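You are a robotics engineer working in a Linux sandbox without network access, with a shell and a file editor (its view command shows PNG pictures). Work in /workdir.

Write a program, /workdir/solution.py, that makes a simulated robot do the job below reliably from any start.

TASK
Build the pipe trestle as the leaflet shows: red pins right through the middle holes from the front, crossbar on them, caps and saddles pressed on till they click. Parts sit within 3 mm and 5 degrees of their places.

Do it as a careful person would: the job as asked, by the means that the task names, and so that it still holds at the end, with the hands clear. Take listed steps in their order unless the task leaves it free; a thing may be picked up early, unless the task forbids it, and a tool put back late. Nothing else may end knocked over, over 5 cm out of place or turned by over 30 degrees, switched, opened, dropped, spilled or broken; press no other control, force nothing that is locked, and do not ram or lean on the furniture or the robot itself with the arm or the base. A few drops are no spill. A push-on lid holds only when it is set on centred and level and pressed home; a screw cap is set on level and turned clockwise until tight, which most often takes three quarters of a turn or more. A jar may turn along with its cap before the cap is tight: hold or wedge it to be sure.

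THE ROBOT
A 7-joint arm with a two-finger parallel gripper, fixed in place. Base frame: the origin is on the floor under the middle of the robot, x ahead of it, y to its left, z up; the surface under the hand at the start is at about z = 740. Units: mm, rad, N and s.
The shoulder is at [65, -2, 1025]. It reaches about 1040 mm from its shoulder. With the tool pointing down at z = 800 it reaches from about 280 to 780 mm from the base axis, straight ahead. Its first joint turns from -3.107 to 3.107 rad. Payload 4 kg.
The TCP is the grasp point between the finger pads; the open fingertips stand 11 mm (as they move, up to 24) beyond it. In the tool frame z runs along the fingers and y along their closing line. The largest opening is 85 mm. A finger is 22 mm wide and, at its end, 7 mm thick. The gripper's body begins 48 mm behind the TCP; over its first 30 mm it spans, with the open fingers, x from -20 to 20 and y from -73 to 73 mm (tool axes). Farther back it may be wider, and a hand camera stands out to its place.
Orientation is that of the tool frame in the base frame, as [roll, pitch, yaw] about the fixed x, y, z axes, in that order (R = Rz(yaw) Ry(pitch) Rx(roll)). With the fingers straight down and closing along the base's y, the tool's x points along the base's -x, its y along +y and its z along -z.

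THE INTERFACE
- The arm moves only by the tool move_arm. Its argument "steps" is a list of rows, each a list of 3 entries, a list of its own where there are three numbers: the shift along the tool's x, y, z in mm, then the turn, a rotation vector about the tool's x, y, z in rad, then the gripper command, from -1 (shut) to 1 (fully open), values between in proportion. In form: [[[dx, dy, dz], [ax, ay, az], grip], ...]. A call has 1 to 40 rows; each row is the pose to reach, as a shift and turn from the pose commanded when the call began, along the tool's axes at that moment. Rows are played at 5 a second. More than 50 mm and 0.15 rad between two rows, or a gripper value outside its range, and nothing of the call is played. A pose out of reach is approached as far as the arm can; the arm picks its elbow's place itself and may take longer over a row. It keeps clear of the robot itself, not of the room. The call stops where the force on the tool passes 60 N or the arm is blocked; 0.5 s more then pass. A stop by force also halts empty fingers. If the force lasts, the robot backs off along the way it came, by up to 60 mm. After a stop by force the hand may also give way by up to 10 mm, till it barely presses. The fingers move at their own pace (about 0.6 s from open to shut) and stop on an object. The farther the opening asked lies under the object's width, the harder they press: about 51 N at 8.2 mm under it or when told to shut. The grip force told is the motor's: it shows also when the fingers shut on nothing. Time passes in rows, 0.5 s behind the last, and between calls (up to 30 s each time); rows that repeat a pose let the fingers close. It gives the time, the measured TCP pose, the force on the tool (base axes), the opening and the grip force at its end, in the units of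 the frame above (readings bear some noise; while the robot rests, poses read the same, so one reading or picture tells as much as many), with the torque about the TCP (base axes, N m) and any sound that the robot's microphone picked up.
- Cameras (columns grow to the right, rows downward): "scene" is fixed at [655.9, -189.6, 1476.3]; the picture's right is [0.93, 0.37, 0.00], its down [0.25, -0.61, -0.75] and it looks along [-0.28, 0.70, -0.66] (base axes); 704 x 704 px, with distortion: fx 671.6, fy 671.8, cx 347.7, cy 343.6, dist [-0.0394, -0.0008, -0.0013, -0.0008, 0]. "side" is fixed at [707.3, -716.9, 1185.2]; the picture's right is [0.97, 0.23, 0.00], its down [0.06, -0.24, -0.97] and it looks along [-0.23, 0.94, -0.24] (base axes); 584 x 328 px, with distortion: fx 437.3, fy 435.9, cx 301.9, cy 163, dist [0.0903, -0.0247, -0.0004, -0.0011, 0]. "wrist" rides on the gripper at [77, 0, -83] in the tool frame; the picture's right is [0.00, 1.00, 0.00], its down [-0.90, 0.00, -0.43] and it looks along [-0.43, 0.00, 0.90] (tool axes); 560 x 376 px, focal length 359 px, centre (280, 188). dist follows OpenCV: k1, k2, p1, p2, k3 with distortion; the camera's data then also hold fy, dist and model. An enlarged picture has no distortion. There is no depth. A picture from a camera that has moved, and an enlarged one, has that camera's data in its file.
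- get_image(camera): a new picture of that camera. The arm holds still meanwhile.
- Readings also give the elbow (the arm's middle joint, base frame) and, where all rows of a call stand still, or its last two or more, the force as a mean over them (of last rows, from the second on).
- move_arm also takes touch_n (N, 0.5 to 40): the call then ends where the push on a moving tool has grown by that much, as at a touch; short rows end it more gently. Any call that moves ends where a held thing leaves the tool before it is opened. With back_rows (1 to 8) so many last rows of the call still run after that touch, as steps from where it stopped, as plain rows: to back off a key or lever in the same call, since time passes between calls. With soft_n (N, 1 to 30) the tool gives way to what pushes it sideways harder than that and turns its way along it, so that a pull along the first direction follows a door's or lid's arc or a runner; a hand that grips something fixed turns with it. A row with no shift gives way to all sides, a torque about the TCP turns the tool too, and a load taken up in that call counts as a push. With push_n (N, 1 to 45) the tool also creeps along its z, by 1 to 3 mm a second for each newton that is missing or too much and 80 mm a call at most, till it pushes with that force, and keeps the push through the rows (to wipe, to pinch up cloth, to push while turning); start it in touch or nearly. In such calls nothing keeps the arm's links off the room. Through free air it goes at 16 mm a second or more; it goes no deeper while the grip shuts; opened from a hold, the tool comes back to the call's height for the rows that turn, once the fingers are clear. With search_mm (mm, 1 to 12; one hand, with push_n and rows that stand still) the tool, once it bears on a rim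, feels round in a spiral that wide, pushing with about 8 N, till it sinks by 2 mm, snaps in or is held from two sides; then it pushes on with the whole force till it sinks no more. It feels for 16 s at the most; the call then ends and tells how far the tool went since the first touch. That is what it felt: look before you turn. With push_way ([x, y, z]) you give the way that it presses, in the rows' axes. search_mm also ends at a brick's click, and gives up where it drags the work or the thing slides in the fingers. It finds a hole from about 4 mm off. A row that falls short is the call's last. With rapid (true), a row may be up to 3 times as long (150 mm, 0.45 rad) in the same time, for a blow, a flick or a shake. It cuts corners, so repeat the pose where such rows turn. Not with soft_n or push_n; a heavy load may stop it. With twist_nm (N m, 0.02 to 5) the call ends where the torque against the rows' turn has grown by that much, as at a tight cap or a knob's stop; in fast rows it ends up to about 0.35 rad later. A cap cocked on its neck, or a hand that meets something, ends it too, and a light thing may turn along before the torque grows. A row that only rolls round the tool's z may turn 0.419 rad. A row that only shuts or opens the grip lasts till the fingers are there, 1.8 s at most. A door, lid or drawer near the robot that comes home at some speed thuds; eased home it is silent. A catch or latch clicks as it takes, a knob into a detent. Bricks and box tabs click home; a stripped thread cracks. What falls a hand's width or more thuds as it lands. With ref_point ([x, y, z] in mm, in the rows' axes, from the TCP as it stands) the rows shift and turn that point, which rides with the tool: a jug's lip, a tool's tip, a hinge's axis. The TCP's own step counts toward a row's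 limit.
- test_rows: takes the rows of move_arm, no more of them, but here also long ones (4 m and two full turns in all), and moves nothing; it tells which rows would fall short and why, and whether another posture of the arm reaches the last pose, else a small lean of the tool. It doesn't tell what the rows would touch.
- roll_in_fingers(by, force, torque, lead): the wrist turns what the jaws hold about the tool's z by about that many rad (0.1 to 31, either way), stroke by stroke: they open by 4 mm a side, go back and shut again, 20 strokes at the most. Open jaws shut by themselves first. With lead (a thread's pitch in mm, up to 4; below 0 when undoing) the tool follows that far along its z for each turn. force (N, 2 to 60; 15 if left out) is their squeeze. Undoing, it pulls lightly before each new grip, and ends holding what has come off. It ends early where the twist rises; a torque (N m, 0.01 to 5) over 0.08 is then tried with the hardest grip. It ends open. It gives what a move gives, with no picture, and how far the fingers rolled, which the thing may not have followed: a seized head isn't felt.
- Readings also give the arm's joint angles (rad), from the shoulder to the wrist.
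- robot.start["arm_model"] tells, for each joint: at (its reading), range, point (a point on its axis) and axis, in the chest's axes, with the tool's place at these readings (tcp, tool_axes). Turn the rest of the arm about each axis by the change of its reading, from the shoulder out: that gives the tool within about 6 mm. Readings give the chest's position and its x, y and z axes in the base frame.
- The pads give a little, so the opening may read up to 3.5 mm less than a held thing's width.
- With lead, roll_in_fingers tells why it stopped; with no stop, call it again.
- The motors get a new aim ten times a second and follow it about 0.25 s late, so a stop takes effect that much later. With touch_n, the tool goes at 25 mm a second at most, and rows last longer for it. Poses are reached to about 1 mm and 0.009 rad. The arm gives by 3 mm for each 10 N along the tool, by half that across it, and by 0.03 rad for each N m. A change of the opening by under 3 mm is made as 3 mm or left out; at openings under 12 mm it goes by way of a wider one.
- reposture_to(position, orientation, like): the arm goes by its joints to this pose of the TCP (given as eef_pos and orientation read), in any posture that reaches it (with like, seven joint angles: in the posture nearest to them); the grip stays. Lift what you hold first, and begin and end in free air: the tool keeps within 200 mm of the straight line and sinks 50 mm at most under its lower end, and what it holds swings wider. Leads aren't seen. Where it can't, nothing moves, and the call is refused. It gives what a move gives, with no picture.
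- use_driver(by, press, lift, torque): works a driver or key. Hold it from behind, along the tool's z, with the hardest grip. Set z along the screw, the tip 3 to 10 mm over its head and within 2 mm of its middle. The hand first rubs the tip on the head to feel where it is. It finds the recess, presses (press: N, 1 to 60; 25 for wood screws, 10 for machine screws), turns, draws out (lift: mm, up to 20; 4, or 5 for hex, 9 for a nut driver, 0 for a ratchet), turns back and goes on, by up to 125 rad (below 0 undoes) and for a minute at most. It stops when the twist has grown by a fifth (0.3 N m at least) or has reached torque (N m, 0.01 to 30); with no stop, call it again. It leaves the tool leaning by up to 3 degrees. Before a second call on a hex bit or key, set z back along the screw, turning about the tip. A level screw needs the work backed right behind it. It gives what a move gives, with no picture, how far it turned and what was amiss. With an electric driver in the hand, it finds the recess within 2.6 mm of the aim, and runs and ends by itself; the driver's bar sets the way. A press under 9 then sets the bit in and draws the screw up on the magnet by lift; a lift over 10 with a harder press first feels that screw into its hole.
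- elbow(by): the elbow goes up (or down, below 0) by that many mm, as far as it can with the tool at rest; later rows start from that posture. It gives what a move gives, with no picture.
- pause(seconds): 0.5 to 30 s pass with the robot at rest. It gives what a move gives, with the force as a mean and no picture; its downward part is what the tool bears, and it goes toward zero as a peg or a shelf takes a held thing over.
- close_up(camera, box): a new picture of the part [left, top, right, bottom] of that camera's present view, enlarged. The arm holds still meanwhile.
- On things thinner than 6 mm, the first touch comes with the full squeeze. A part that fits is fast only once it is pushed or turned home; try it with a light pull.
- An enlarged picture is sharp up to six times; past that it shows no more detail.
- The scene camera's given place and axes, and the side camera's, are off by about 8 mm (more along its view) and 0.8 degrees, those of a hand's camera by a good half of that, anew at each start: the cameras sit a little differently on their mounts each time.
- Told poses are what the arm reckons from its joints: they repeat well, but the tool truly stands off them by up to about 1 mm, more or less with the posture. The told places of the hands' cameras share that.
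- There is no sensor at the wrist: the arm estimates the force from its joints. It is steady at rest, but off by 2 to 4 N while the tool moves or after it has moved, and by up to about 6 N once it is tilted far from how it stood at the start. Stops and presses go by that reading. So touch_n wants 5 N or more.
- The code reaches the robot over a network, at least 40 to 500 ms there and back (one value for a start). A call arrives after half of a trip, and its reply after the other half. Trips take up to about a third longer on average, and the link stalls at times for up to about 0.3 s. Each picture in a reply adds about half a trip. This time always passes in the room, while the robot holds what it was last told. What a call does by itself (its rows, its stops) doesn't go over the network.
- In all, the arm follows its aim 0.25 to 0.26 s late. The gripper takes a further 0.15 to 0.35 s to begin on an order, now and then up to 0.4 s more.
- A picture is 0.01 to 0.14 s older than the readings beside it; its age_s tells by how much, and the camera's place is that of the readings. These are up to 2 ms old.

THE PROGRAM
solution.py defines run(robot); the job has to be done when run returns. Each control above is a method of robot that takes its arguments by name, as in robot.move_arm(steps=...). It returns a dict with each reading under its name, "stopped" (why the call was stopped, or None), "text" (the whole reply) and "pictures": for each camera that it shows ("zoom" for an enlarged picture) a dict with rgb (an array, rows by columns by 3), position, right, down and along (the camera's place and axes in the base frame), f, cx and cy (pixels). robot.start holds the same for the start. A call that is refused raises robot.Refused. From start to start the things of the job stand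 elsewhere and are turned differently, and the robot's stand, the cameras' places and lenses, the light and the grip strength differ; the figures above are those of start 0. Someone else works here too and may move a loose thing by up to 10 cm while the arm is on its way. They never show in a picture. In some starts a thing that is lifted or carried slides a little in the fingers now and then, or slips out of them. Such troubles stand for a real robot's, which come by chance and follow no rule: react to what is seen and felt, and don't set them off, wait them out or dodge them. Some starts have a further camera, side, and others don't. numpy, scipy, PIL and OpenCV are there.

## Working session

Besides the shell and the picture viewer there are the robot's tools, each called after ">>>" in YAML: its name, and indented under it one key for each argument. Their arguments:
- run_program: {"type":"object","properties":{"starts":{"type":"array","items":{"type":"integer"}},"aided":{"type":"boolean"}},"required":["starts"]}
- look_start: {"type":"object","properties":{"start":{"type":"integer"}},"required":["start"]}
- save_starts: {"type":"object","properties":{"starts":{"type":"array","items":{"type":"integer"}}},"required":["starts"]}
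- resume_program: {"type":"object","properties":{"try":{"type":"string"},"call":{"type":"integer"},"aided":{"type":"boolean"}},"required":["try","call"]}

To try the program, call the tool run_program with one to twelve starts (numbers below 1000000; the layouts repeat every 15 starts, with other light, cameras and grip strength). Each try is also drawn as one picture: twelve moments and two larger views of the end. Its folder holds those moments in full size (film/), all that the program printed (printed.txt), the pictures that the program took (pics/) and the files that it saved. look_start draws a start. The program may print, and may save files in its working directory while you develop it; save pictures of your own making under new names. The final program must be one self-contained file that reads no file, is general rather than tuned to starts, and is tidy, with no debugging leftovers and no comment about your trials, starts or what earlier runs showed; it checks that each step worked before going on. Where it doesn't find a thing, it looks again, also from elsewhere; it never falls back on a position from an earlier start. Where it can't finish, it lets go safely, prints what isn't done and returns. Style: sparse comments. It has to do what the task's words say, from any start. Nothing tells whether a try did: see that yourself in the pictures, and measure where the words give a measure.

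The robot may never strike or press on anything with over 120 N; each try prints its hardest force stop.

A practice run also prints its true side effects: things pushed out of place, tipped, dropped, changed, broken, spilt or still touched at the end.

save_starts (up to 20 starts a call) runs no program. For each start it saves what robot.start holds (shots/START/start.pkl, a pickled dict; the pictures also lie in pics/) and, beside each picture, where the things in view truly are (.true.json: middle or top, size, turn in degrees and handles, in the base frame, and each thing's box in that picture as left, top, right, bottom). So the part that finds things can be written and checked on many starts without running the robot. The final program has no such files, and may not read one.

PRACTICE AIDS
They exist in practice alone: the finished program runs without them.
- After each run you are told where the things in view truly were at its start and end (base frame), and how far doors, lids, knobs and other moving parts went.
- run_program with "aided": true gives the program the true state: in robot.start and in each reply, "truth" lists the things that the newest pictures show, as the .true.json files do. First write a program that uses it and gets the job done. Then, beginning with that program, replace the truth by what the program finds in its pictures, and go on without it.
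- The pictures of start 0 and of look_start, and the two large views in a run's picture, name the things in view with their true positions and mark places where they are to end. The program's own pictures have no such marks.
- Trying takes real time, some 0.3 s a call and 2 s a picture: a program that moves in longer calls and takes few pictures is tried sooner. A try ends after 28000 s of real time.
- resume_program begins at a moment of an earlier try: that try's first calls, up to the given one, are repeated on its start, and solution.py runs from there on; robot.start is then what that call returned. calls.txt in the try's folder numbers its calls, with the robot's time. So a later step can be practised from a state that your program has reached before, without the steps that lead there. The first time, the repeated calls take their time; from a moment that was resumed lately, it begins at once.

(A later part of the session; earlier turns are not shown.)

```bash
cd /workdir && cat dev/p1_shapes.py dev/p2_fit.py
```

```text
"""Builds the pipe trestle: posts, pins, crossbar, caps and saddles, in the leaflet's order."""
import contextlib
import itertools

import cv2
import numpy as np
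from scipy.spatial.transform import Rotation

EX, EY, EZ = np.eye(3)
TABLE_Z = 740.0

# Sizes of the kit (mm). In the foot's frame x runs along it and the front is at -y.
POST_X, SADDLE_X = 100.0, 36.0
PLATE_TOP, SOCKET_TOP, POST_LENGTH, MIDDLE_HOLE = 12.0, 54.0, 170.0, 95.0
PIN_SEAT, PIN_TIP, PIN_REST = 38.0, 68.0, 6.0
BAR_TOP, CAP_PLUG, SADDLE_LEG = 33.0, 12.0, 17.0


def rot(vector):
    return Rotation.from_rotvec(vector).as_matrix()


def rotvec(R):
    return Rotation.from_matrix(R).as_rotvec()


def frame(p=(0, 0, 0), R=None):
    T = np.eye(4)
    T[:3, 3] = p
    if R is not None:
        T[:3, :3] = R
    return T


def turn(axis, angle):
    return frame(R=rot(np.asarray(axis, float) * angle))


def flat(x, y, z, yaw):
    return frame((x, y, z), rot(EZ * yaw))


def inverse(T):
    return frame(-T[:3, :3].T @ T[:3, 3], T[:3, :3].T)


def carry(T, points):
    return np.asarray(points, float) @ T[:3, :3].T + T[:3, 3]


def shifted(T, by):
    return frame(T[:3, 3] + by, T[:3, :3])


def unit(v):
    return v / (np.linalg.norm(v, axis=-1, keepdims=True) + 1e-12)


def wrap(angle):
    return (angle + np.pi) % (2 * np.pi) - np.pi


def yaw_of(T):
    return np.arctan2(T[1, 0], T[0, 0])


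def apart(A, B):
    """Distance and angle between two poses."""
    return np.linalg.norm(A[:3, 3] - B[:3, 3]), np.linalg.norm(rotvec(A[:3, :3].T @ B[:3, :3]))


# ---------------------------------------------------------------- shapes

# Pairs of colour mixes, one of which rises across an edge from outside to inside. ANY takes whatever change there is.
ANY, LIGHT, DARK, BLUE, RED = np.tile([(0, 0, 0), (.59, .59, .59), (-.59, -.59, -.59), (-.3, -.7, 1), (1, -1.3, 0)], 2)
BLACK = np.array([1, -2, 1, -.1, -.1, -.25])


def span(x, y, z):
    """A box as its low and high corner; a single number is a width about zero."""
    return np.array([(-s / 2, s / 2) if np.isscalar(s) else s for s in (x, y, z)], float).T


def corners(box):
    return np.array(list(itertools.product(*box.T)))


def rounded(box, r, axes=(0, 1, 2)):
    """Hull points of a box with its edges rounded across the given axes."""
    mask = np.isin(np.arange(3), axes)
    ways = unit(np.array([w for w in itertools.product((0, 1, 2), repeat=3) if any(w * mask)]) * mask)
    ways = np.unique(ways.round(6), axis=0)
    middle, half = box.mean(0), (box[1] - box[0]) / 2
    return np.vstack([middle + s * (half - r * mask + r * ways) for s in corners(span(2, 2, 2))])


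def lathe(*rings):
    """Hull points of a solid of revolution about y, from (y, radius) rings."""
    a = np.linspace(0, 2 * np.pi, 32, endpoint=False)
    return np.vstack([np.c_[r * np.cos(a), np.full_like(a, y), r * np.sin(a)] for y, r in rings])


def loop(points, inward, T, colour):
    """Edge samples on the xy plane of T, as rows of point, tangent, inward way, facing way and colour."""
    inward = inward @ T[:3, :3].T
    facing = np.tile(T[:3, 2], (len(points), 1))
    return np.hstack([carry(T, points), np.cross(inward, facing), inward, facing, np.tile(colour, (len(points), 1))])


def oblong(w, h, T, colour, step=3.0, corner=3.0, sides=(0, 1, 2, 3)):
    points, inward = [], []
    for side in sides:
        out, along = rot(EZ * side * np.pi / 2)[:, :2].T
        depth, length = (w, h) if side % 2 == 0 else (h, w)
        for s in np.linspace(corner - length / 2, length / 2 - corner, max(2, int(length / step))):
            points.append(out * depth / 2 + along * s)
            inward.append(-out)
    return loop(np.array(points), np.array(inward), T, colour)


def circle(r, T, colour, count=10):
    a = np.linspace(0, 2 * np.pi, count, endpoint=False)
    out = np.c_[np.cos(a), np.sin(a), 0 * a]
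    return loop(out * r, -out, T, colour)


class Shape:
    """Convex pieces that make the outline, drawn edges, and boxes that hide things and stand in the way.

    rests are the ways it can lie on the table, as turns in degrees about x and y; the first is the usual one.
    mark holds points that stand out from what lies a distance to either side along x, and that distance.
    """

    def __init__(self, pieces, edges, boxes, symmetry=1, rests=((0, 0),), mark=None):
        self.pieces, self.boxes, self.symmetry, self.mark = pieces, boxes, symmetry, mark
        self.edges = np.vstack(edges) if edges else np.zeros((0, 18))
        self.turns = [turn(EZ, 2 * np.pi * k / symmetry) for k in range(symmetry)]
        self.rests = [rot(np.radians((*rest, 0))) for rest in rests]
        self.corners = np.vstack([corners(b) for b in boxes])
        self.hull = np.vstack([points for points, _ in pieces]) if pieces else self.corners
        self.middle = (self.corners.min(0) + self.corners.max(0)) / 2
        self.radius = np.linalg.norm(self.corners - self.middle, axis=1).max()

    def resting(self, R, xy=(0, 0), floor=0.0):
        """The pose, turned by R, with the middle over xy and the lowest point this far over the table."""
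        return frame((*(xy - (R @ self.middle)[:2]), TABLE_Z + floor - (self.hull @ R[2]).min()), R)


def foot_shape():
    edges = [oblong(90.3, 18.3, frame((0, -30, PLATE_TOP + .2)), LIGHT, corner=2)]
    boxes = [span(300, 90, (0, PLATE_TOP))]
    for x in (-POST_X, POST_X):
        edges.append(oblong(33.8, 33.8, frame((x, 0, SOCKET_TOP)), DARK, step=4, corner=4))
        boxes.append(span((x - 19, x + 19), 38, (PLATE_TOP, SOCKET_TOP)))
    edges.append(oblong(299.6, 89.6, frame((0, 0, PLATE_TOP - .5)), ANY, step=8))
    return Shape([], edges, boxes)


def post_shape():
    body = span(30, 30, (0, POST_LENGTH))
    edges = []
    for end in (frame((0, 0, POST_LENGTH)), turn(EX, np.pi)):
        edges += [oblong(30.1, 30.1, end, ANY, corner=4), oblong(26, 26, end, DARK, step=2)]
    for side, z in itertools.product(range(4), (MIDDLE_HOLE - 25, MIDDLE_HOLE, MIDDLE_HOLE + 25)):
        edges.append(circle(4.7, turn(EZ, side * np.pi / 2) @ frame((15, 0, z)) @ turn(EY, np.pi / 2), ANY, 14))
    return Shape([(rounded(body, 3, (0, 1)), ANY)], edges, [body], 4, ((0, 0), (90, 0), (180, 0)))


def bar_shape():
    tube = span(163, 30, (3, BAR_TOP))
    pieces, boxes = [(rounded(tube, 2.5, (1, 2)), ANY)], [tube]
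    edges = [oblong(160, 28.4, frame((0, 0, BAR_TOP - .3)), LIGHT, step=5, sides=(1, 3))]
    for s in (-1, 1):
        sleeve = span((s * POST_X - 18.5, s * POST_X + 18.5), 37, (0, 36))
        pieces.append((rounded(sleeve, 3, (0, 1)), ANY))
        boxes.append(sleeve)
        for end in (frame((s * POST_X, 0, 36)), frame((s * POST_X, 0, 0)) @ turn(EX, np.pi)):
            edges += [oblong(37.1, 37.1, end, ANY, corner=4), oblong(32.4, 32.4, end, DARK)]
        edges.append(oblong(16.6, 8.6, frame((s * SADDLE_X, 0, BAR_TOP)), DARK, step=2, corner=2))
        edges += [oblong(19.6, 8.5, frame((x, -15 * s, 18)) @ turn(EX, s * np.pi / 2), DARK, corner=2) for x in (-54, -18, 18, 54)]
    slots = [(s * SADDLE_X + x, y, BAR_TOP) for s in (-1, 1) for x in (-4, 0, 4) for y in range(-4, 5)]
    return Shape(pieces, edges, boxes, 2, ((0, 0), (90, 0), (180, 0)), (slots, 16))


def pin_shape():
    """The shaft mirrors its surroundings, so only its collar and tip count toward the outline."""
    pieces = [(lathe((-15, 7.3), (-14.5, 8.5), (-13.2, 9), (13.2, 9), (14.5, 8.5), (15, 7.3)), RED),
              (lathe((15, 5.5), (23, 5.5)), ANY), (lathe((23, 4), (57, 4)), None),
              (lathe((56, 3.9), (62, 3.9), (PIN_TIP, 1.5)), ANY)]
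    edges = [circle(5.5, frame((0, 15, 0)) @ turn(EX, -np.pi / 2), -RED, 24),
             circle(8.9, frame((0, -13.8, 0)) @ turn(EX, np.pi / 2), ANY, 36)]
    boxes = [span(18, (-14, 15), 18), span(7.5, (15, PIN_TIP), 7.5)]
    return Shape(pieces, edges, boxes, 1, ((0, 0), (-5.3, 0)), (np.outer(range(20, 62, 3), EY), 8))


def cap_shape():
    head, plug = span(34, 34, (CAP_PLUG, 21)), span(25, 25, (0, CAP_PLUG))
    pieces = [(rounded(head, 2), BLACK), (rounded(plug, 1), BLACK)]
    return Shape(pieces, [], [head, plug], 4, ((0, 0), (72, 0), (90, 0), (180, 0)))


def saddle_shape():
    profile = [(0, 21.5), (5, 22.2), (10, 24.6), (13, 27.2), (15.7, 31), (20, 31)]
    pieces = []
    for s in (-1, 1):
        for (x0, z0), (x1, z1) in zip(profile, profile[1:]):
            section = [(x0, SADDLE_LEG), (x1, SADDLE_LEG), (x1, z1), (x0, z0)]
            pieces.append((np.array([(s * x, y, z) for x, z in section for y in (-18.4, 18.4)]), BLUE))
        section = [(18.4, SADDLE_LEG), (15.4, SADDLE_LEG), (15.4, 4), (17.4, 0), (18.4, 0)]
        pieces.append((np.array([(x, s * y, z) for y, z in section for x in (-14, 14)], float), BLUE))
    boxes = [span(40, 37, (SADDLE_LEG, 31))] + [span(28, y, (0, SADDLE_LEG)) for y in ((-18.5, -15.5), (15.5, 18.5))]
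    return Shape(pieces, [], boxes, 2, ((0, 0), (90, 0), (0, 90), (0, 70), (180, 0)))


def leaflet_shape():
    edges = [oblong(420, 300, frame(), ANY, step=16, sides=(0, 1, 2)), oblong(420, 300, frame(), LIGHT, step=12, sides=(3,))]
    return Shape([], edges, [span(420, (-150, -90), (-10.5, 0)), span(420, (-90, 150), (-10.5, 0))], rests=((60, 0),))


SHAPES = dict(foot=foot_shape(), post=post_shape(), crossbar=bar_shape(), pin=pin_shape(),
              cap=cap_shape(), saddle=saddle_shape(), leaflet=leaflet_shape())


def tip_reach(width):
    """How far the fingertips stand beyond the TCP at this opening."""
    return np.interp(width, (0, 18, 30, 45, 60, 72, 85), (24, 23.8, 23.2, 21.5, 18.6, 15.4, 11))


def hand_boxes(width):
    """The hand in the tool frame; the first two boxes are the pads."""
    w, tip = width / 2, tip_reach(width)
    finger = [(22, 0, 7, tip - 38, tip), (16, 7, 13.5, tip - 38, tip - 6), (30, 0, 32, tip - 58, tip - 36)]
    boxes = [span(x, sorted((s * (w + a), s * (w + b))), (z0, z1)) for x, a, b, z0, z1 in finger for s in (-1, 1)]
    return boxes + [span(30, 104 + width / 2, (-55, -38)), span(40, 124 + width / 4, (-100, -50)),
                    span(80, 80, (-350, -96)), span((-54, -30), 34, (-126, -81)),
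                    span((62, 101), 36, (-120, -80)), span((36, 82), 92, (-178, -104))]


class Thing:
    def __init__(self, kind, T):
        self.kind, self.shape, self.T = kind, SHAPES[kind], T
        self.placed = False
        self.score = self.evidence = 0.0

    @property
    def middle(self):
        return carry(self.T, self.shape.middle)

    @property
    def body(self):
        """The middle of the thing, or of a pin's handle."""
        return self.T[:3, 3] if self.kind == "pin" else self.middle

    def solids(self):
        return [(self.T, box) for box in self.shape.boxes]


# ---------------------------------------------------------------- fitting shapes to pictures

class Camera:
    """Holds the correction to a camera's told pose, in its own axes, and the table's colour as it shows it."""

    def __init__(self):
        self.fix, self.table = np.eye(4), np.full(3, 128.0)


def sharpness(rgb):
    """By what factor some more blur flattens the strongest edges."""
    def slope(blur):
        grey = cv2.GaussianBlur(rgb.mean(2), (0, 0), blur)
        return cv2.magnitude(cv2.Sobel(grey, -1, 1, 0), cv2.Sobel(grey, -1, 0, 1)) + 1e-3

    fine, coarse = slope(.7), slope(1.5)
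    return np.median((fine / coarse)[fine >= np.percentile(fine, 99.5)])


class View:
    def __init__(self, picture, told, camera, hand):
        self.rgb = np.asarray(picture["rgb"], np.float32)
        self.f, self.centre = picture["f"], np.array([picture["cx"], picture["cy"]]) - .5
        if "dist" in picture:
            K = np.array([[self.f, 0, self.centre[0]], [0, picture.get("fy", self.f), self.centre[1]], [0, 0, 1]])
            plain = K.copy()
            plain[1, 1] = self.f
            self.rgb = cv2.undistort(self.rgb, K, np.asarray(picture["dist"], float), None, plain)
        self.size = np.array(self.rgb.shape[1::-1])
        self.told, self.camera, self.hand = told, camera, hand
        self.smooth = cv2.GaussianBlur(self.rgb, (0, 0), .7)
        self.slack = np.interp(sharpness(self.rgb), (1.4, 1.75), (1.3, .9))

    @property
    def T(self):
        return self.told @ self.camera.fix

    def pixels(self, points):
        Y = carry(inverse(self.T), points)
        return self.centre + self.f * Y[..., :2] / np.maximum(Y[..., 2:], 1.0)

    def scale(self, point):
        """Pixels for each mm at this point."""
        return self.f / max(carry(inverse(self.T), point)[2], 1.0)

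    def on_level(self, pixels, z):
        T, offset = self.T, (np.asarray(pixels, float) - self.centre) / self.f
        rays = np.concatenate([offset, np.ones_like(offset[..., :1])], -1) @ T[:3, :3].T
        return T[:3, 3] + rays * (z - T[2, 3]) / np.minimum(rays[..., 2:], -1e-3)

    def inside(self, pixels, border=3):
        return ((pixels > border) & (pixels < self.size - 1 - border)).all(-1)

    def read(self, pixels):
        grid = np.asarray(pixels, np.float32).reshape(len(pixels), -1, 2)
        values = cv2.remap(self.smooth, grid, None, cv2.INTER_LINEAR, borderMode=cv2.BORDER_REPLICATE)
        return values.reshape(*np.shape(pixels)[:-1], 3)

    def free_of(self, solids):
        """A mask of the pixels that show neither the hand nor one of the solids."""
        mask = np.zeros(self.rgb.shape[:2], np.uint8)
        mask[3:-3, 3:-3] = 1
        for T, box in [*self.hand, *solids]:
            Y = carry(inverse(self.T) @ T, corners(box + [[-1.5], [1.5]]))
            if Y[:, 2].min() > 1:
                uv = np.clip(self.centre + self.f * Y[:, :2] / Y[:, 2:], -2e4, 2e4)
                cv2.fillConvexPoly(mask, cv2.convexHull(uv.round().astype(np.int32)), 0)
        return mask


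def hidden(points, eye, solids, grow=0.0):
    """Which points have one of the solids between them and the eye."""
    result = np.zeros(len(points), bool)
    for T, box in solids:
        back = inverse(T)
        start = carry(back, points)
        way = carry(back, eye) - start + 1e-9
        a, b = (box[0] - grow - start) / way, (box[1] + grow - start) / way
        enter, leave = np.minimum(a, b).max(1), np.maximum(a, b).min(1)
        result |= (enter < leave) & (leave > 0) & (enter < 1)
    return result


def outline(shape, T, view):
    """Samples on the shape's silhouette: points, inward normals in the picture and colours."""
    gap = max(2.5, view.scale(carry(T, shape.middle)) * 1.2, shape.radius * view.scale(T[:3, 3]) / 25)
    hulls = []
    for vertices, colour in shape.pieces:
        X = carry(T, vertices)
        uv = view.pixels(X)
        order = cv2.convexHull(uv.astype(np.float32), returnPoints=False)[:, 0]
        X, uv = X[order], uv[order]
        side = np.roll(uv, -1, 0) - uv
        normal = unit(side[:, ::-1] * (-1, 1))
        normal *= np.sign((normal * (uv.mean(0) - uv)).sum())
        hulls.append((X, uv, np.linalg.norm(side, axis=1), normal, colour))
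    found = []
    for X, uv, length, normal, colour in (hull for hull in hulls if hull[4] is not None):
        ends = np.cumsum(length)
        at = np.arange(gap / 2, ends[-1], max(gap, ends[-1] / 400))
        k = np.searchsorted(ends, at)
        points = X[k] + (np.roll(X, -1, 0) - X)[k] * (1 - (ends[k] - at) / length[k])[:, None]
        outside = view.pixels(points) - normal[k] * 1.5
        free = np.ones(len(k), bool)
        for _, other, _, inward, _ in hulls:
            free &= (outside @ inward.T - (other * inward).sum(1)).min(1) < 0
        found.append(np.hstack([points, normal[k], np.tile(colour, (len(k), 1))])[free])
    return np.vstack(found) if found else np.zeros((0, 11))


def edge_samples(thing, view, solids):
    """The edges of the thing that this view should show."""
    shape, T, eye = thing.shape, thing.T, view.T[:3, 3]
    edges = shape.edges
    points, R = carry(T, edges[:, :3]), T[:3, :3]
    keep = (unit(eye - points) * (edges[:, 9:12] @ R.T)).sum(1) > .22
    keep &= ~hidden(points + edges[:, 9:12] @ R.T * .8, eye, thing.solids(), -.3)
    edges, points = edges[keep], points[keep]
    uv = view.pixels(points)
    normal = unit((view.pixels(points + edges[:, 3:6] @ R.T * .1) - uv)[:, ::-1] * (-1, 1))
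    normal *= np.sign((normal * (view.pixels(points + edges[:, 6:9] @ R.T * .1) - uv)).sum(1, keepdims=True))
    samples = np.vstack([np.hstack([points, normal, edges[:, 12:]]), outline(shape, T, view)])
    samples = samples[view.inside(view.pixels(samples[:, :3]))]
    samples = samples[~hidden(samples[:, :3], eye, solids, .2) & ~hidden(samples[:, :3], eye, view.hand, .8)]
    return samples[:, :3], samples[:, 3:5], samples[:, 5:]


def rise_of(change, colour):
    mixed = (change @ colour.reshape(-1, 2, 3).transpose(0, 2, 1)).max(2)
    return np.where(colour.any(1)[:, None], mixed, np.linalg.norm(change, axis=2))


def find_edges(view, uv, normal, colour, radius):
    """For each sample, the offset along its normal to the likeliest edge, and that edge's strength."""
    step = max(.25, radius / 20)
    lag = max(1, round(.75 / step))
    count = int(radius / step) + 2
    s = np.arange(-count - lag, count + lag + 1) * step
    along = (normal[:, ::-1] * (-1, 1))[:, None, None] * np.array([-1.5, 0, 1.5])[:, None]
    profile = view.read(uv[:, None, None] + s[:, None, None] * normal[:, None, None] + along).mean(2)
    change, s = profile[:, 2 * lag:] - profile[:, :-2 * lag], s[lag:-lag]
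    rise = rise_of(change, colour)
    peak = (rise[:, 1:-1] >= rise[:, :-2]) & (rise[:, 1:-1] > rise[:, 2:]) & (rise[:, 1:-1] > 0)
    merit = np.sqrt(np.abs(rise[:, 1:-1])) * peak * np.exp(-.5 * (s[1:-1] / (.7 * radius)) ** 2)
    k, rows = merit.argmax(1) + 1, np.arange(len(uv))
    a, b, c = rise[rows, k - 1], rise[rows, k], rise[rows, k + 1]
    offset = s[k] + step * np.clip(.5 * (a - c) / np.minimum(a - 2 * b + c, -1e-6), -1, 1)
    return offset, np.where(merit.max(1) > 0, b, 0)


def agreement(group, views, everything, shifts, width=.7):
    """For each shift, how well the edges of a group of things then lie on those seen, give or take a width."""
    merit, count = np.zeros(len(shifts)), 1
    for thing, view in itertools.product(group, views):
        X, normal, colour = edge_samples(thing, view, [s for t in everything if t is not thing for s in t.solids()])
        if len(X):
            uv = view.pixels(X[:, None] + shifts)
            across = normal[:, None] * max(1.0, width * view.scale(thing.middle))
            rise = rise_of(view.read(uv + across) - view.read(uv - across), colour)
            merit += (np.clip(rise, 0, None) / (np.abs(rise) + 15)).sum(0)
            count += len(X)
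    return merit / max(count, 20 * len(views))


def align(group, view, everything, shifts):
    """The one of the shifts that fits best; small ones are likelier."""
    log_align(group, view, everything, shifts)  #dbg
    return shifts[(agreement(group, [view], everything, shifts) - .1 * np.tanh(np.linalg.norm(shifts, axis=1) / 6)).argmax()]


def level_shifts(reach):
    steps = np.arange(-reach, reach + .1)
    return np.array([(x, y, 0) for x in steps for y in steps])


ON_TABLE, LEVEL, ANY_WAY = np.array([(30, 30, 0, 0, 0, .5), (30, 30, 15, 0, 0, .5), (10, 10, 10, .3, .3, .3)])


def fit(things, views, others=(), give=ON_TABLE, radii=(1.5, 1, .7, .5, .5), axes=None, camera_give=None):
    """Moves the things (and with camera_give the views' camera) until their edges lie on those seen.

    give tells how far each may shift and turn, along and about the axes (by default the base's).
    """
    axes = np.eye(3) if axes is None else axes
    spread = np.concatenate([np.tile(give, len(things)), np.zeros(6) if camera_give is None else camera_give])
    free, moved = spread > 0, np.zeros(len(spread))
    for radius in radii:
        rows, errors, limits = [], [], []
        for i, thing in enumerate(things):
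            solids = [s for other in [*things, *others] if other is not thing for s in other.solids()]
            seen = met = 0
            for view in views:
                X, normal, colour = edge_samples(thing, view, solids)
                if len(X) < 4:
                    continue
                scale = view.scale(thing.middle)
                reach = max(radius * scale, 1.6)
                offset, strength = find_edges(view, view.pixels(X), normal, colour, reach)
                ok = strength > 5
                seen += len(X)
                met += (np.clip(strength / 10, 0, 1) * (np.abs(offset) < max(view.slack, .45 * scale))).sum()
                Y, R = carry(inverse(view.T), X), view.T[:3, :3]
                g = np.c_[normal, -(normal * Y[:, :2]).sum(1) / Y[:, 2]] * view.f / Y[:, 2:]
                J = np.zeros((len(X), len(spread)))
                J[:, 6 * i:6 * i + 6] = np.hstack([g @ R.T @ axes, np.cross(X - thing.middle, g @ R.T) @ axes])
                J[:, -6:] = -np.hstack([g, np.cross(Y, g)])
                noise = max(.7, .35 * scale) / np.sqrt(np.clip(strength[ok] / 20, 0, 1))
                rows.append(J[ok] / noise[:, None])
                errors.append(offset[ok] / noise)
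                limits.append(max(.3 * reach, .45) / noise)
            thing.score, thing.evidence = met / max(seen, 16), met - .45 * seen
        if not rows:
            return
        J, error, limit = np.vstack(rows)[:, free], np.concatenate(errors), np.concatenate(limits)
        prior, delta = 1 / spread[free] ** 2, np.zeros(free.sum())
        for widen in (2, 1.4, 1, 1):
            weight = 1 / (1 + ((error - J @ delta) / (limit * widen)) ** 2) ** 2
            delta = np.linalg.solve(J.T @ (J * weight[:, None]) + np.diag(prior),
                                    J.T @ (error * weight) - prior * moved[free])
        change = np.zeros(len(spread))
        change[free] = delta
        moved += change
        for thing, (shift, spin) in zip(things, change.reshape(-1, 2, 3)):
            middle = thing.middle
            thing.T = frame(middle + axes @ shift, rot(axes @ spin)) @ shifted(thing.T, -middle)
        if camera_give is not None:
            views[0].camera.fix = views[0].camera.fix @ frame(change[-6:-3], rot(change[-3:]))
```

```bash
cd /workdir && cat dev/p3_arm.py dev/p4_find.py
```

```text
# ---------------------------------------------------------------- moving the arm

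SHOULDER = np.array([60, 0, 1025.0])
UPPER_ARM, FOREARM, WRIST = 420.8, 314.4, 309.5
LONGEST = 716.0
MAST_HEAD, MAST_ROOM = np.array([-20, 157, 1530.0]), 160.0
PLAY, SLIGHT, HOVER = 16.0, 7.0, 70.0
DOWN = turn(EX, np.pi)
MOUNT = frame((77, 0, -83), Rotation.from_matrix([[0, -.9027, -.4303], [1, 0, 0], [0, -.4303, .9027]]).as_matrix())


class Trouble(Exception):
    """A step did not go as planned."""


class NoWay(Trouble):
    """The hand cannot get there from where it is."""


class Lost(Trouble):
    """A thing is not where it was thought to be."""

    def __init__(self, thing, how):
        super().__init__(f"the {thing.kind} {how}")
        self.thing = thing


def posture(T):
    """With the elbow up: the arm's stretch, the wrist's twist and bend, the hand's roll and the room to the stand's mast."""
    def dot(a, b):
        return np.clip((a * b).sum(-1), -1, 1)

    x, y, z, at = np.moveaxis(np.asarray(T)[..., :3, :], -1, 0)
    way = at - WRIST * z - SHOULDER
    stretch, side = np.linalg.norm(way, axis=-1), unit(np.cross(EZ, way))
    sag = np.arccos(np.clip((FOREARM ** 2 + stretch ** 2 - UPPER_ARM ** 2) / (2 * FOREARM * stretch), -1, 1))[..., None]
    forearm = unit(way) * np.cos(sag) + np.cross(side, unit(way)) * np.sin(sag)
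    hinge = unit(np.cross(forearm, z))
    head = MAST_HEAD - SHOULDER - way
    room = np.linalg.norm(head - forearm * np.clip((head * forearm).sum(-1, keepdims=True), -FOREARM, 0), axis=-1)
    room = np.minimum(room, MAST_ROOM + 300 * (1.65 - np.arctan2(way[..., 1], way[..., 0])))
    return stretch, np.arccos(dot(hinge, side)), np.arccos(dot(forearm, z)), np.arctan2(dot(hinge, x), -dot(hinge, y)), room


def reachable(T, slack=0.0):
    stretch, twist, bend, roll, room = posture(T)
    return ((stretch > 270 - 200 * slack) & (stretch < LONGEST + 50 * slack) & (twist < 1.4 + 2 * slack)
            & (bend > .3 - slack) & (bend < 1.95 + slack) & (np.abs(roll) < 2.97 + slack)
            & (room > MAST_ROOM - 80 * min(slack, .2)))


def polar(T):
    """A tool pose as bearing, radius, height, lean (two) and spin; at spin 0 the camera points outward."""
    x, y = T[:2, 3] - SHOULDER[:2]
    bearing = np.arctan2(y, x)
    R = (turn(EZ, -bearing) @ T @ DOWN)[:3, :3]
    lean = unit(np.cross(EZ, R[:, 2])) * np.arccos(np.clip(R[2, 2], -1, 1))
    return np.array([bearing, np.hypot(x, y), T[2, 3], lean[0], lean[1], yaw_of(rot(-lean) @ R)])


def wound(T, roll):
    """The polar form with the spin on the same turn as the hand's last joint."""
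    c = polar(T)
    c[5] = roll + wrap(c[5] - roll)
    return c


def from_polar(c):
    bearing, radius, z, lean_x, lean_y, spin = c
    return flat(*SHOULDER[:2], 0, bearing) @ frame((radius, 0, z), rot((lean_x, lean_y, 0))) @ turn(EZ, spin) @ DOWN


def leaned(T):
    """The pose, leaned about the TCP as far as it takes to keep the wrist within reach."""
    way = T[:3, 3] - SHOULDER
    far = np.linalg.norm(way)
    most = np.arccos(np.clip((far ** 2 + WRIST ** 2 - LONGEST ** 2) / (2 * far * WRIST), -1, 1))
    excess = max(0.0, np.arccos(np.clip(T[:3, 2] @ way / far, -1, 1)) - most)
    return frame(T[:3, 3], rot(unit(np.cross(T[:3, 2], way)) * excess) @ T[:3, :3])


def line(A, B, step=30.0, angle=.11):
    distance, swing = apart(A, B)
    count = int(max(distance / step, swing / angle)) + 1
    spin = rotvec(A[:3, :3].T @ B[:3, :3])
    return [frame(A[:3, 3] + (B - A)[:3, 3] * s, A[:3, :3] @ rot(spin * s)) for s in np.arange(1, count + 1) / count]


def arc(a, b):
    change = np.abs(b - a)
    length = np.linalg.norm([change[0] * max(a[1], b[1]), change[1], change[2]])
    count = int(max(length / 30, (change[0] + change[5] + np.hypot(change[3], change[4])) / .11)) + 1
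    return [leaned(from_polar(a + (b - a) * s)) for s in np.arange(1, count + 1) / count]


def clearance(poses, carried, fixed, enough=40.0):
    """For each pose, the least gap between the solids carried there and the fixed ones."""
    def spread(T, boxes):
        halves = (T[..., :3, :3] * (boxes[:, 1] - boxes[:, 0])[:, None] / 2).reshape(-1, 3, 3)
        return ((T[..., :3, :3] * boxes.mean(1)[:, None]).sum(-1) + T[..., :3, 3]).reshape(-1, 3), halves

    least = np.full(len(poses), float(enough))
    if not (len(poses) and carried and fixed):
        return least
    a, A = spread(np.array(poses)[:, None] @ np.array([T for T, _ in carried]), np.array([b for _, b in carried]))
    b, B = spread(np.array([T for T, _ in fixed]), np.array([b for _, b in fixed]))
    i, j = np.nonzero((np.abs(a[:, None] - b) - np.abs(A).sum(2)[:, None] - np.abs(B).sum(2)).max(2) < enough)
    u, v = A[i].transpose(0, 2, 1), B[j].transpose(0, 2, 1)
    axes = unit(np.hstack([u, v, np.cross(u[:, :, None], v[:, None]).reshape(-1, 9, 3) + 1e-6]))
    gaps = np.abs(axes @ (a[i] - b[j])[..., None])[..., 0] - np.abs(axes @ A[i]).sum(2) - np.abs(axes @ B[j]).sum(2)
    np.minimum.at(least, i // len(carried), gaps.max(1))
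    return least


def backed(T, distance):
    return T @ frame((0, 0, -distance))


def route(A, roll, B, carried, fixed):
    """Poses from A to B: straight if that is short and free, else over the top of what stands between."""
    def free(poses, margin):
        return clearance(poses, carried, fixed, margin + 1).min() > margin

    def crest(c, height, inward, lean, bearing):
        return np.r_[min(c[0], bearing), max(c[1] - inward, min(c[1], 330)), height, c[3:5] * lean, c[5]]

    first, last = clearance([A, B], carried, fixed) - 1.5
    a, b = wound(A, roll), wound(B, posture(B)[3])
    if apart(A, B)[0] < 150 and free(arc(a, b), min(first, last, 25)) and reachable(arc(a, b), .1).all():
        return arc(a, b)
    bearings = [np.pi] + [bearing for bearing in (1.35, 1.15) if bearing < max(a[0], b[0])]
    for wanted, back, slack in ((25, 0, .1), (12, 60, .1), (4, 30, .1), (12, 0, 9), (4, 30, 9)):
        start, end = wound(backed(A, back), a[5]), wound(backed(B, back), b[5])
        for rise, *course in itertools.product(range(0, 400, 25), (0, 70, 140), (1, .4), bearings):
            height = max(start[2], end[2]) + rise
            up, over = crest(start, height, *course), crest(end, height, *course)
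            across = arc(up, over)
            if height > 1280 or not free(across, wanted):
                continue
            leave, arrive = arc(start, up), arc(over, end)
            if back:
                leave, arrive = arc(a, start) + leave, arrive + arc(end, b)
            if (free(leave, min(first, wanted / 2)) and free(arrive, min(last, wanted / 2))
                    and reachable(leave + across + arrive, slack).all()):
                return leave + across + arrive
    raise NoWay("there is no free way for the hand")


def hand(width):
    return [(frame(), box) for box in hand_boxes(width)]


class Arm:
    def __init__(self, robot):
        self.robot = robot
        self.opening, self.clicks = 85.0, 0
        self.held, self.in_hand, self.held_width = None, None, 0.0
        self.read(robot.start)
        self.aim = self.T

    def read(self, reply):
        self.T = frame(reply["eef_pos"], Rotation.from_euler("xyz", reply["orientation"]).as_matrix())
        self.width, self.joints = reply["gripper_width"], reply["joint angles"]
        self.clicks += any(line.startswith("heard") and ("snap" in line or "click" in line)
                           for line in reply["text"].splitlines())
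        self.force = np.array(reply["contact_force"], float)
        if self.held:
            self.held.T = self.T @ self.in_hand

    def solids(self):
        width = self.width if self.held else max(self.width, self.opening)
        return hand(width) + ([(self.in_hand, box) for box in self.held.shape.boxes] if self.held else [])

    def play(self, poses, rest=0, **options):
        """Goes through the poses and tells whether the last one was reached."""
        poses = list(poses) + list(poses[-1:]) * rest
        grip = float(np.clip(self.opening / 42.5 - 1, -1, 1))
        while poses:
            count = 22 if len(poses) > 25 else len(poses)
            batch, poses = poses[:count], poses[count:]
            steps = [inverse(self.aim) @ T for T in batch]
            rows = [[T[:3, 3].tolist(), rotvec(T[:3, :3]).tolist(), grip] for T in steps]
            try:
                reply = self.robot.move_arm(steps=rows, **options)
            except self.robot.Refused as refusal:
                raise Trouble(f"a move was refused: {refusal}") from None
            self.read(reply)
            log_move(self, batch, options, reply)  #dbg
            distance, angle = apart(self.T, batch[-1])
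            short = reply["stopped"] or "out of reach" in reply["text"]
            self.aim = self.T if short or (rest and not poses and (distance > 3 or angle > .025)) else batch[-1]
            if self.held and ("left the tool" in reply["text"] or self.width < self.held_width - 6):
                self.lose()
            if short:
                return False
        return True

    def lose(self):
        part, self.held = self.held, None
        self.set_opening(self.held_width + SLIGHT)
        self.back_off()
        raise Lost(part, "slipped out of the fingers")

    def slide(self, T, step=15.0, rest=1, **options):
        return self.play(line(self.aim, T, step), rest, **options)

    def back_off(self):
        self.slide(leaned(backed(self.T, 45)), rest=2)

    def set_opening(self, opening):
        self.opening = opening
        self.play([self.aim], 2)

    def press(self, way, force):
        """Presses with this force; the commanded pose then lies beyond the tool by what the arm gives."""
        self.play([self.aim], 5, push_n=force, push_way=(way @ self.aim[:3, :3]).tolist())
        self.aim = shifted(self.T, way * force * .55)

    def reach(self, T, rest=3):
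        for _ in range(3):
            self.slide(T, rest=rest)
            if np.allclose(self.aim, T):
                return
            if np.linalg.norm(self.force) > 12:
                self.back_off()
                break
        raise Trouble("the hand did not get to its place")

    def trim(self, T, point=(0, 0, 0)):
        """Corrects the aim until this point of the tool reads where the pose T has it."""
        self.reach(T)
        for _ in range(3):
            spin = rotvec(T[:3, :3] @ self.T[:3, :3].T)
            spin *= np.abs(spin) > .005
            at = carry(self.T, point)
            shift = carry(T, point) - at
            if np.abs(shift).max() < .6 and not spin.any():
                break
            self.play([frame(at + shift, rot(spin)) @ shifted(self.aim, -at)], 3)
            self.aim = T

    def leave_mast(self):
        """Swings away from the mast without rising toward its head."""
        here = wound(self.aim, self.joints[6])
        if here[0] > 1.1 and posture(self.aim)[4] < MAST_ROOM:
            self.play(arc(here, np.r_[1.1, here[1:]]), 3)

    def raise_elbow(self):
        if abs(self.joints[2]) > .45:
            with contextlib.suppress(self.robot.Refused):
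                self.read(self.robot.elbow(by=200))

    def untwist(self):
        """Changes to the plain posture of the arm, with the tool ending where it is."""
        bearing, *_, spin = polar(self.T)
        with contextlib.suppress(self.robot.Refused):
            self.read(self.robot.reposture_to(
                position=self.T[:3, 3].tolist(), orientation=Rotation.from_matrix(self.T[:3, :3]).as_euler("xyz").tolist(),
                like=[float(bearing), .3, 0, 1.45, 0, 1.4, float(spin)]))
            self.aim = self.T
            log("!! untwisted", np.array(self.joints))  #dbg


# ---------------------------------------------------------------- finding things

LIKELY, SURE, CERTAIN = .45, .65, .72
SMALL = ("cap", "saddle", "pin")
FROM_ABOVE = View(dict(rgb=np.zeros((600, 600, 3)), f=1000.0, cx=300, cy=300),
                  frame((0, 0, TABLE_Z + 1400)) @ DOWN, Camera(), [])


class Layers:
    """The edges of several views, laid on level planes over a patch of the table and averaged."""

    def __init__(self, views, known, low, high, cell, border):
        self.cell, self.pad = cell, int(border / cell) + 2
        self.low = np.asarray(low, float)
        self.size = tuple(int(n) for n in (np.asarray(high) - self.low) / cell + 1)
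        middle = np.r_[(self.low + high) / 2, TABLE_Z]
        self.views = [(view, cv2.GaussianBlur(view.rgb, (0, 0), max(.6, .55 * cell * view.scale(middle))),
                       view.free_of(known)) for view in views]
        self.fields = {}

    def field(self, z, colour):
        z = round(z / 4) * 4
        if (z, *colour) not in self.fields:
            size = tuple(n + 2 * self.pad for n in self.size)
            plane = np.array([[self.cell, 0, 0], [0, self.cell, 0], [0, 0, z], [0, 0, 1.0]])
            plane[:2, 2] = self.low - self.pad * self.cell
            total = np.zeros((3, *size[::-1]), np.float32)
            for view, rgb, free in self.views:
                K = np.array([[view.f, 0, view.centre[0], 0], [0, view.f, view.centre[1], 0], [0, 0, 1, 0]])
                H = K @ inverse(view.T) @ plane
                valid = cv2.warpPerspective(free, H, size, flags=cv2.WARP_INVERSE_MAP | cv2.INTER_NEAREST)
                x, y, w, h = cv2.boundingRect(valid)
                if w * h < 9:
                    continue
                image = rgb @ np.float32(colour) if any(colour) else rgb
                image = cv2.warpPerspective(image, H @ [[1, 0, x], [0, 1, y], [0, 0, 1]], (w, h),
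                                            flags=cv2.WARP_INVERSE_MAP | cv2.INTER_LINEAR,
                                            borderMode=cv2.BORDER_REPLICATE)
                gx, gy = (cv2.Sobel(image, -1, *d, scale=1 / 8) for d in ((1, 0), (0, 1)))
                if any(colour):
                    a, b, weight = gx, gy, cv2.magnitude(gx, gy) + 4
                else:
                    xx, yy, xy = (cv2.transform(p, np.ones((1, 3))) for p in (gx * gx, gy * gy, gx * gy))
                    a, b, weight = xx - yy, 2 * xy, xx + yy + 30
                total[:, y:y + h, x:x + w] += np.stack([a / weight, b / weight, np.ones_like(a)]) * valid[y:y + h, x:x + w]
            self.fields[(z, *colour)] = total[:2] / (total[2] + .4)
        return self.fields[(z, *colour)]

    def match(self, points, angles, colours):
        """How well edges at these places, with normals at these angles, are met at each shift."""
        w, h = self.size
        total = np.zeros((h, w), np.float32)
        for (x, y, z), angle, colour in zip(points, angles, colours):
            i, j = round(y / self.cell) + self.pad, round(x / self.cell) + self.pad
            a, b = self.field(z, colour)[:, i:i + h, j:j + w]
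            angle = angle if any(colour) else 2 * angle
            cv2.scaleAdd(a, np.cos(angle), total, total)
            cv2.scaleAdd(b, np.sin(angle), total, total)
        return total / len(points)

    def peaks(self, kind, T, count):
        """The best places for the thing, lying as in T and turned any way, as pairs of merit and pose."""
        thing = Thing(kind, T)
        X, normal, colours = edge_samples(thing, FROM_ABOVE, [])
        pick = np.unique(np.linspace(0, len(X) - 1, 70).astype(int))
        X, angles = X[pick], np.arctan2(-normal[pick, 1], normal[pick, 0])
        colours = [tuple(pair.reshape(2, 3)[k % 3 // 2]) for k, pair in enumerate(colours[pick])]
        circuit = 2 * np.pi / (thing.shape.symmetry if abs(T[2, 2]) > .999 else 1)
        turns = max(4, int(circuit * np.linalg.norm(X[:, :2], axis=1).max() / (2.2 * self.cell)))
        best, best_yaw = np.full((2, *self.size[::-1]), -1, np.float32)
        for yaw in np.arange(turns) * circuit / turns:
            merit = self.match(carry(turn(EZ, yaw), X), angles + yaw, colours)
            best_yaw[merit > best] = yaw
            np.maximum(best, merit, out=best)
        found = []
        for _ in range(count):
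            i, j = np.unravel_index(best.argmax(), best.shape)
            found.append((best[i, j], flat(*self.low + self.cell * np.array([j, i]), 0, best_yaw[i, j]) @ T))
            cv2.circle(best, (int(j), int(i)), int(16 / self.cell), -1, -1)
        return found


def as_laid_out(kind):
    shape = SHAPES[kind]
    return [shape.resting(shape.rests[0], floor=PIN_REST if kind == "pin" else 0)]


def as_fallen(kind, floors=(0, PLATE_TOP)):
    shape = SHAPES[kind]
    return [shape.resting(R, floor=floor) for R in shape.rests for floor in floors]


def as_leaning(kind, floors=(0, PLATE_TOP)):
    shape, poses = SHAPES[kind], []
    for R, axis, floor in itertools.product(shape.rests, (0, 1), floors):
        extent = np.ptp(shape.hull @ R.T, axis=0)
        step = min(16 / extent[1 - axis], .45)
        if extent[2] < 100:
            for angle in np.arange(step, .7, step):
                poses += [shape.resting(rot(np.eye(3)[axis] * a) @ R, floor=floor) for a in (angle, -angle)]
    return poses


def views_of(point, views, most=5):
    showing = [view for view in views if view.inside(view.pixels(point))]
    return sorted(showing, key=lambda view: -view.scale(point))[:most]


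def reversed_poses(thing):
    """Poses that show nearly the same outline as the thing's own."""
    if thing.kind == "pin":
        return [frame(thing.body, rot(EZ * np.pi) @ thing.T[:3, :3])]
    middle, over, quarter = thing.shape.middle, turn(EX, np.pi), turn(EZ, np.pi / 2)
    turns = dict(foot=[turn(EZ, np.pi)], crossbar=[turn(EX, k * np.pi / 2) for k in (1, 2, 3)],
                 saddle=[over, quarter, quarter @ over], post=[over], cap=[over]).get(thing.kind, [])
    return [thing.T @ frame(middle) @ R @ frame(-middle) for R in turns]


def shows_mark(thing, views):
    """How plainly a pin's shaft or the crossbar's top slots show where this pose has them, from 0.3 to 1."""
    points, steps = carry(thing.T, thing.shape.mark[0]), []
    aside = thing.T[:3, 0] * thing.shape.mark[1]
    for view in views:
        if unit(view.T[:3, 3] - thing.middle) @ thing.T[:3, 2] > .18:
            uv = view.pixels(np.stack([points - aside, points, points + aside]))
            steps += list(np.linalg.norm(np.diff(view.read(uv), axis=0), axis=2).min(0)[view.inside(uv).all(0)])
    return np.interp(np.median(steps) if thing.kind == "pin" else np.mean(steps), (4, 14), (.3, 1)) if len(steps) > 4 else .7


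def coloured(kind, view, pixels):
    """Which of the pixels have the colour of this kind of part; bare metal may have any."""
    rgb, table = view.read(pixels), view.camera.table
    r, g, b = np.moveaxis(rgb, -1, 0) / (rgb.max(-1) + 20)
    if kind == "cap":
        greyer = 2 * g - r - b < .4 * table @ (-1, 2, -1) / (table.max() + 20)
        return greyer & (np.ptp([r, g, b], axis=0) < .3) & (rgb[..., 1] < 1.6 * table[1])
    return dict(saddle=(b > r + .27) & (b > g + .13) & (g > r), pin=(r > g + .18) & (g < b + .14)).get(kind, r >= 0)


def shows_colour(thing, views, known):
    (low, high), solids, shown = thing.shape.boxes[0], [s for other in known for s in other.solids()], []
    points = carry(thing.T, low + (high - low) * np.array(list(itertools.product((.2, .4, .6, .8), repeat=3))))
    for view in views:
        uv = view.pixels(points)
        free = view.inside(uv) & ~hidden(points, view.T[:3, 3], solids + view.hand)
        shown += list(coloured(thing.kind, view, uv[None])[0][free])
    return sum(shown) >= len(shown) / 2


def masks_of(known, spared):
    """The solids that blot out the picture, less the lowest one of some kinds: a part may lie on or against that."""
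    return [s for thing in known for s in thing.solids()[thing.kind in spared:]]


def blotches(kind, views, known, area, count, cell=3.0):
    """Points where the views agree that something has the colour of a small part, each with its merit."""
    points = np.dstack(np.meshgrid(*(np.arange(*ends, cell) for ends in np.transpose(area)), TABLE_Z + 14))
    right, shown = np.zeros((2, *points.shape[:2]), np.float32)
    for view in views:
        uv = view.pixels(points)
        free = cv2.remap(view.free_of(masks_of(known, () if kind == "cap" else ("foot",))), np.float32(uv), None, cv2.INTER_NEAREST)
        right += free * coloured(kind, view, uv)
        shown += free
    share = (right / (shown + .5)) ** 2
    merit = cv2.GaussianBlur(share, (0, 0), (5 if kind == "pin" else 8) / cell) - 1.3 * cv2.GaussianBlur(share, (0, 0), 35 / cell)
    found = []
    while len(found) < count and merit.max() > .2:
        i, j = np.unravel_index(merit.argmax(), merit.shape)
        log("blotch", kind, points[i, j], float(merit.max()))  #dbg
        found.append((merit.max(), points[i, j]))
        cv2.circle(merit, (int(j), int(i)), int(35 / cell), -1, -1)
    return found


def floor_under(point, known):
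    """How far over the table the highest piece of the trestle beneath the point ends."""
    solids = [s for t in known if t.placed or t.kind == "foot" for s in t.solids()]
    tops = [carry(T, corners(box))[:, 2].max() for T, box in solids if hidden(point[None], point - 500 * EZ, [(T, box)])[0]]
    return max([top - TABLE_Z for top in tops if top < point[2] + 8], default=0.0)


def at_rest(thing, floor):
    """The nearest pose in which the thing would lie firmly at this height."""
    shape, R = thing.shape, thing.T[:3, :3]
    up = max((R @ S[:3, :3] @ rest[2] for rest in shape.rests for S in shape.turns), key=lambda up: up[2])
    return shape.resting(rot(unit(np.cross(up, EZ)) * np.arccos(min(up[2], 1))) @ R, thing.middle[:2], floor)


def settle(kind, T, views, known, give):
    """The thing that this rough pose leads to. It is taken to lean or hover only if that fits clearly better."""
    def fitted(T, give):
        thing = Thing(kind, T)
        fit([thing], near, known, give, (4, 2.5, 1.5, 1, .7, .5))
        return thing

    near = views_of(carry(T, SHAPES[kind].middle), views)
    options = [fitted(T, give)]
    if options[0].score > .33:
        options += [fitted(T, give) for T in reversed_poses(options[0])]
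    if give is ANY_WAY:
        for thing in [option for option in options if option.score > .4]:
            if kind == "pin":
                thing.T = thing.T @ turn(EY, np.arctan2(thing.T[2, 0], thing.T[2, 2]))
            floor, height = floor_under(thing.middle, known), carry(thing.T, thing.shape.hull)[:, 2].min() - TABLE_Z
            thing.evidence *= max(.75 - .012 * max(height - floor, -4 * height, 0), .1)
            options.append(fitted(at_rest(thing, floor), ON_TABLE))
    for thing in options if SHAPES[kind].mark else ():
        thing.evidence *= shows_mark(thing, near)
    return max(options, key=lambda t: t.evidence * t.score)


def distinct(things, known):
    """The likely ones among the things, the best first and none in another's place."""
    kept = []
    for thing in sorted(things, key=lambda t: -t.evidence):
        taken = [s for other in [*known, *kept] for s in other.solids()]
        if thing.score > LIKELY and clearance([frame()], thing.solids(), taken)[0] > -4:
            kept.append(thing)
    return kept


def search(kind, views, known, area, poses, give, cell=2.0, tries=6, masked=True):
    """Looks for things of a kind between two corners of the table, lying as in one of the poses."""
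    layers = Layers(views, masks_of(known, ("foot", "leaflet")) if masked else [], *area, cell, 1.2 * SHAPES[kind].radius + 10)
    peaks = [peak for T in poses for peak in layers.peaks(kind, T, max(2, tries // len(poses)))]
    peaks.sort(key=lambda peak: -peak[0])
    things = [settle(kind, T, views, known, give) for _, T in peaks[:tries]]
    log_search(kind, peaks, things)  #dbg
    return distinct([t for t in things if shows_colour(t, views_of(t.middle, views), known)], known)


def search_at(kind, views, known, point, tries=8):
    """Tries all the ways in which a small part may lie with its body at about this point."""
    near = [t for t in known if clearance([frame(point)], [(frame(), span(1, 1, (0, 200)))], t.solids(), 120)[0] < 120]
    shifts, ranked, shape = 2.5 * level_shifts(3), [], SHAPES[kind]
    floors = {floor_under(point + (x, y, 0), near) for x in (-15, 15) for y in (-15, 15)}
    for T, yaw in itertools.product(as_fallen(kind, floors) + as_leaning(kind, floors), np.arange(0, 2 * np.pi, 9 / shape.radius)):
        thing = Thing(kind, turn(EZ, yaw) @ T)
        thing.T = shifted(thing.T, (point - thing.body) * (1, 1, 0))
        merit = agreement([thing], views, near, shifts, 2.0)
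        ranked.append((merit.max(), shifted(thing.T, shifts[merit.argmax()])))
    ranked.sort(key=lambda pair: -pair[0])
    return [settle(kind, T, views, known, ANY_WAY) for _, T in ranked[:tries]]


def around(point, reach):
    return point[:2] - reach, point[:2] + reach


TABLE_AREA = np.array([(-50, -650), (1050, 1000)])
GRID = np.array([(x, y, TABLE_Z) for x in range(*TABLE_AREA[:, 0], 10) for y in range(*TABLE_AREA[:, 1], 10)])


def table_colour(views, foot):
    angles = np.linspace(0, 2 * np.pi, 60)
    ring = carry(foot.T, np.c_[190 * np.cos(angles), 100 * np.sin(angles), 0 * angles])
    return np.median(np.vstack([v.read(v.pixels(ring)[None])[0][v.inside(v.pixels(ring))] for v in views]), axis=0)


def bare_table(views):
    """Which points of the grid show the table's own hue in one of the views."""
    def hue(rgb):
        return (rgb - rgb.mean(-1, keepdims=True)) / (rgb.sum(-1, keepdims=True) + 20)

    bare = np.zeros(len(GRID), bool)
    for view in views:
        own = hue(view.camera.table)
        mask = np.linalg.norm(hue(cv2.GaussianBlur(view.rgb, (0, 0), 1.5)) - own, axis=-1) < .6 * np.linalg.norm(own)
        mask = cv2.morphologyEx(np.uint8(mask), cv2.MORPH_OPEN, np.ones((5, 5), np.uint8))
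        uv = view.pixels(GRID)
        shown = view.inside(uv)
        bare[shown] |= mask[uv[shown, 1].astype(int), uv[shown, 0].astype(int)] > 0
    return bare


def walls(bare):
    """Upright slabs along those edges of the table, as far as it was seen, that face away from the robot."""
    hull = cv2.approxPolyDP(cv2.convexHull(np.float32(GRID[bare, :2])), 15, True)[:, 0]
    slabs = []
    for a, b in zip(hull, np.roll(hull, -1, 0)):
        out = unit((b - a)[::-1] * (1, -1))
        out *= np.sign(out @ (a - hull.mean(0)))
        if out @ a > 300:
            slabs.append((flat(*(a + b) / 2, 0, np.arctan2(out[1], out[0])),
                          span((0, 300), np.linalg.norm(b - a) + 1000, (0, 2000))))
    return slabs
```

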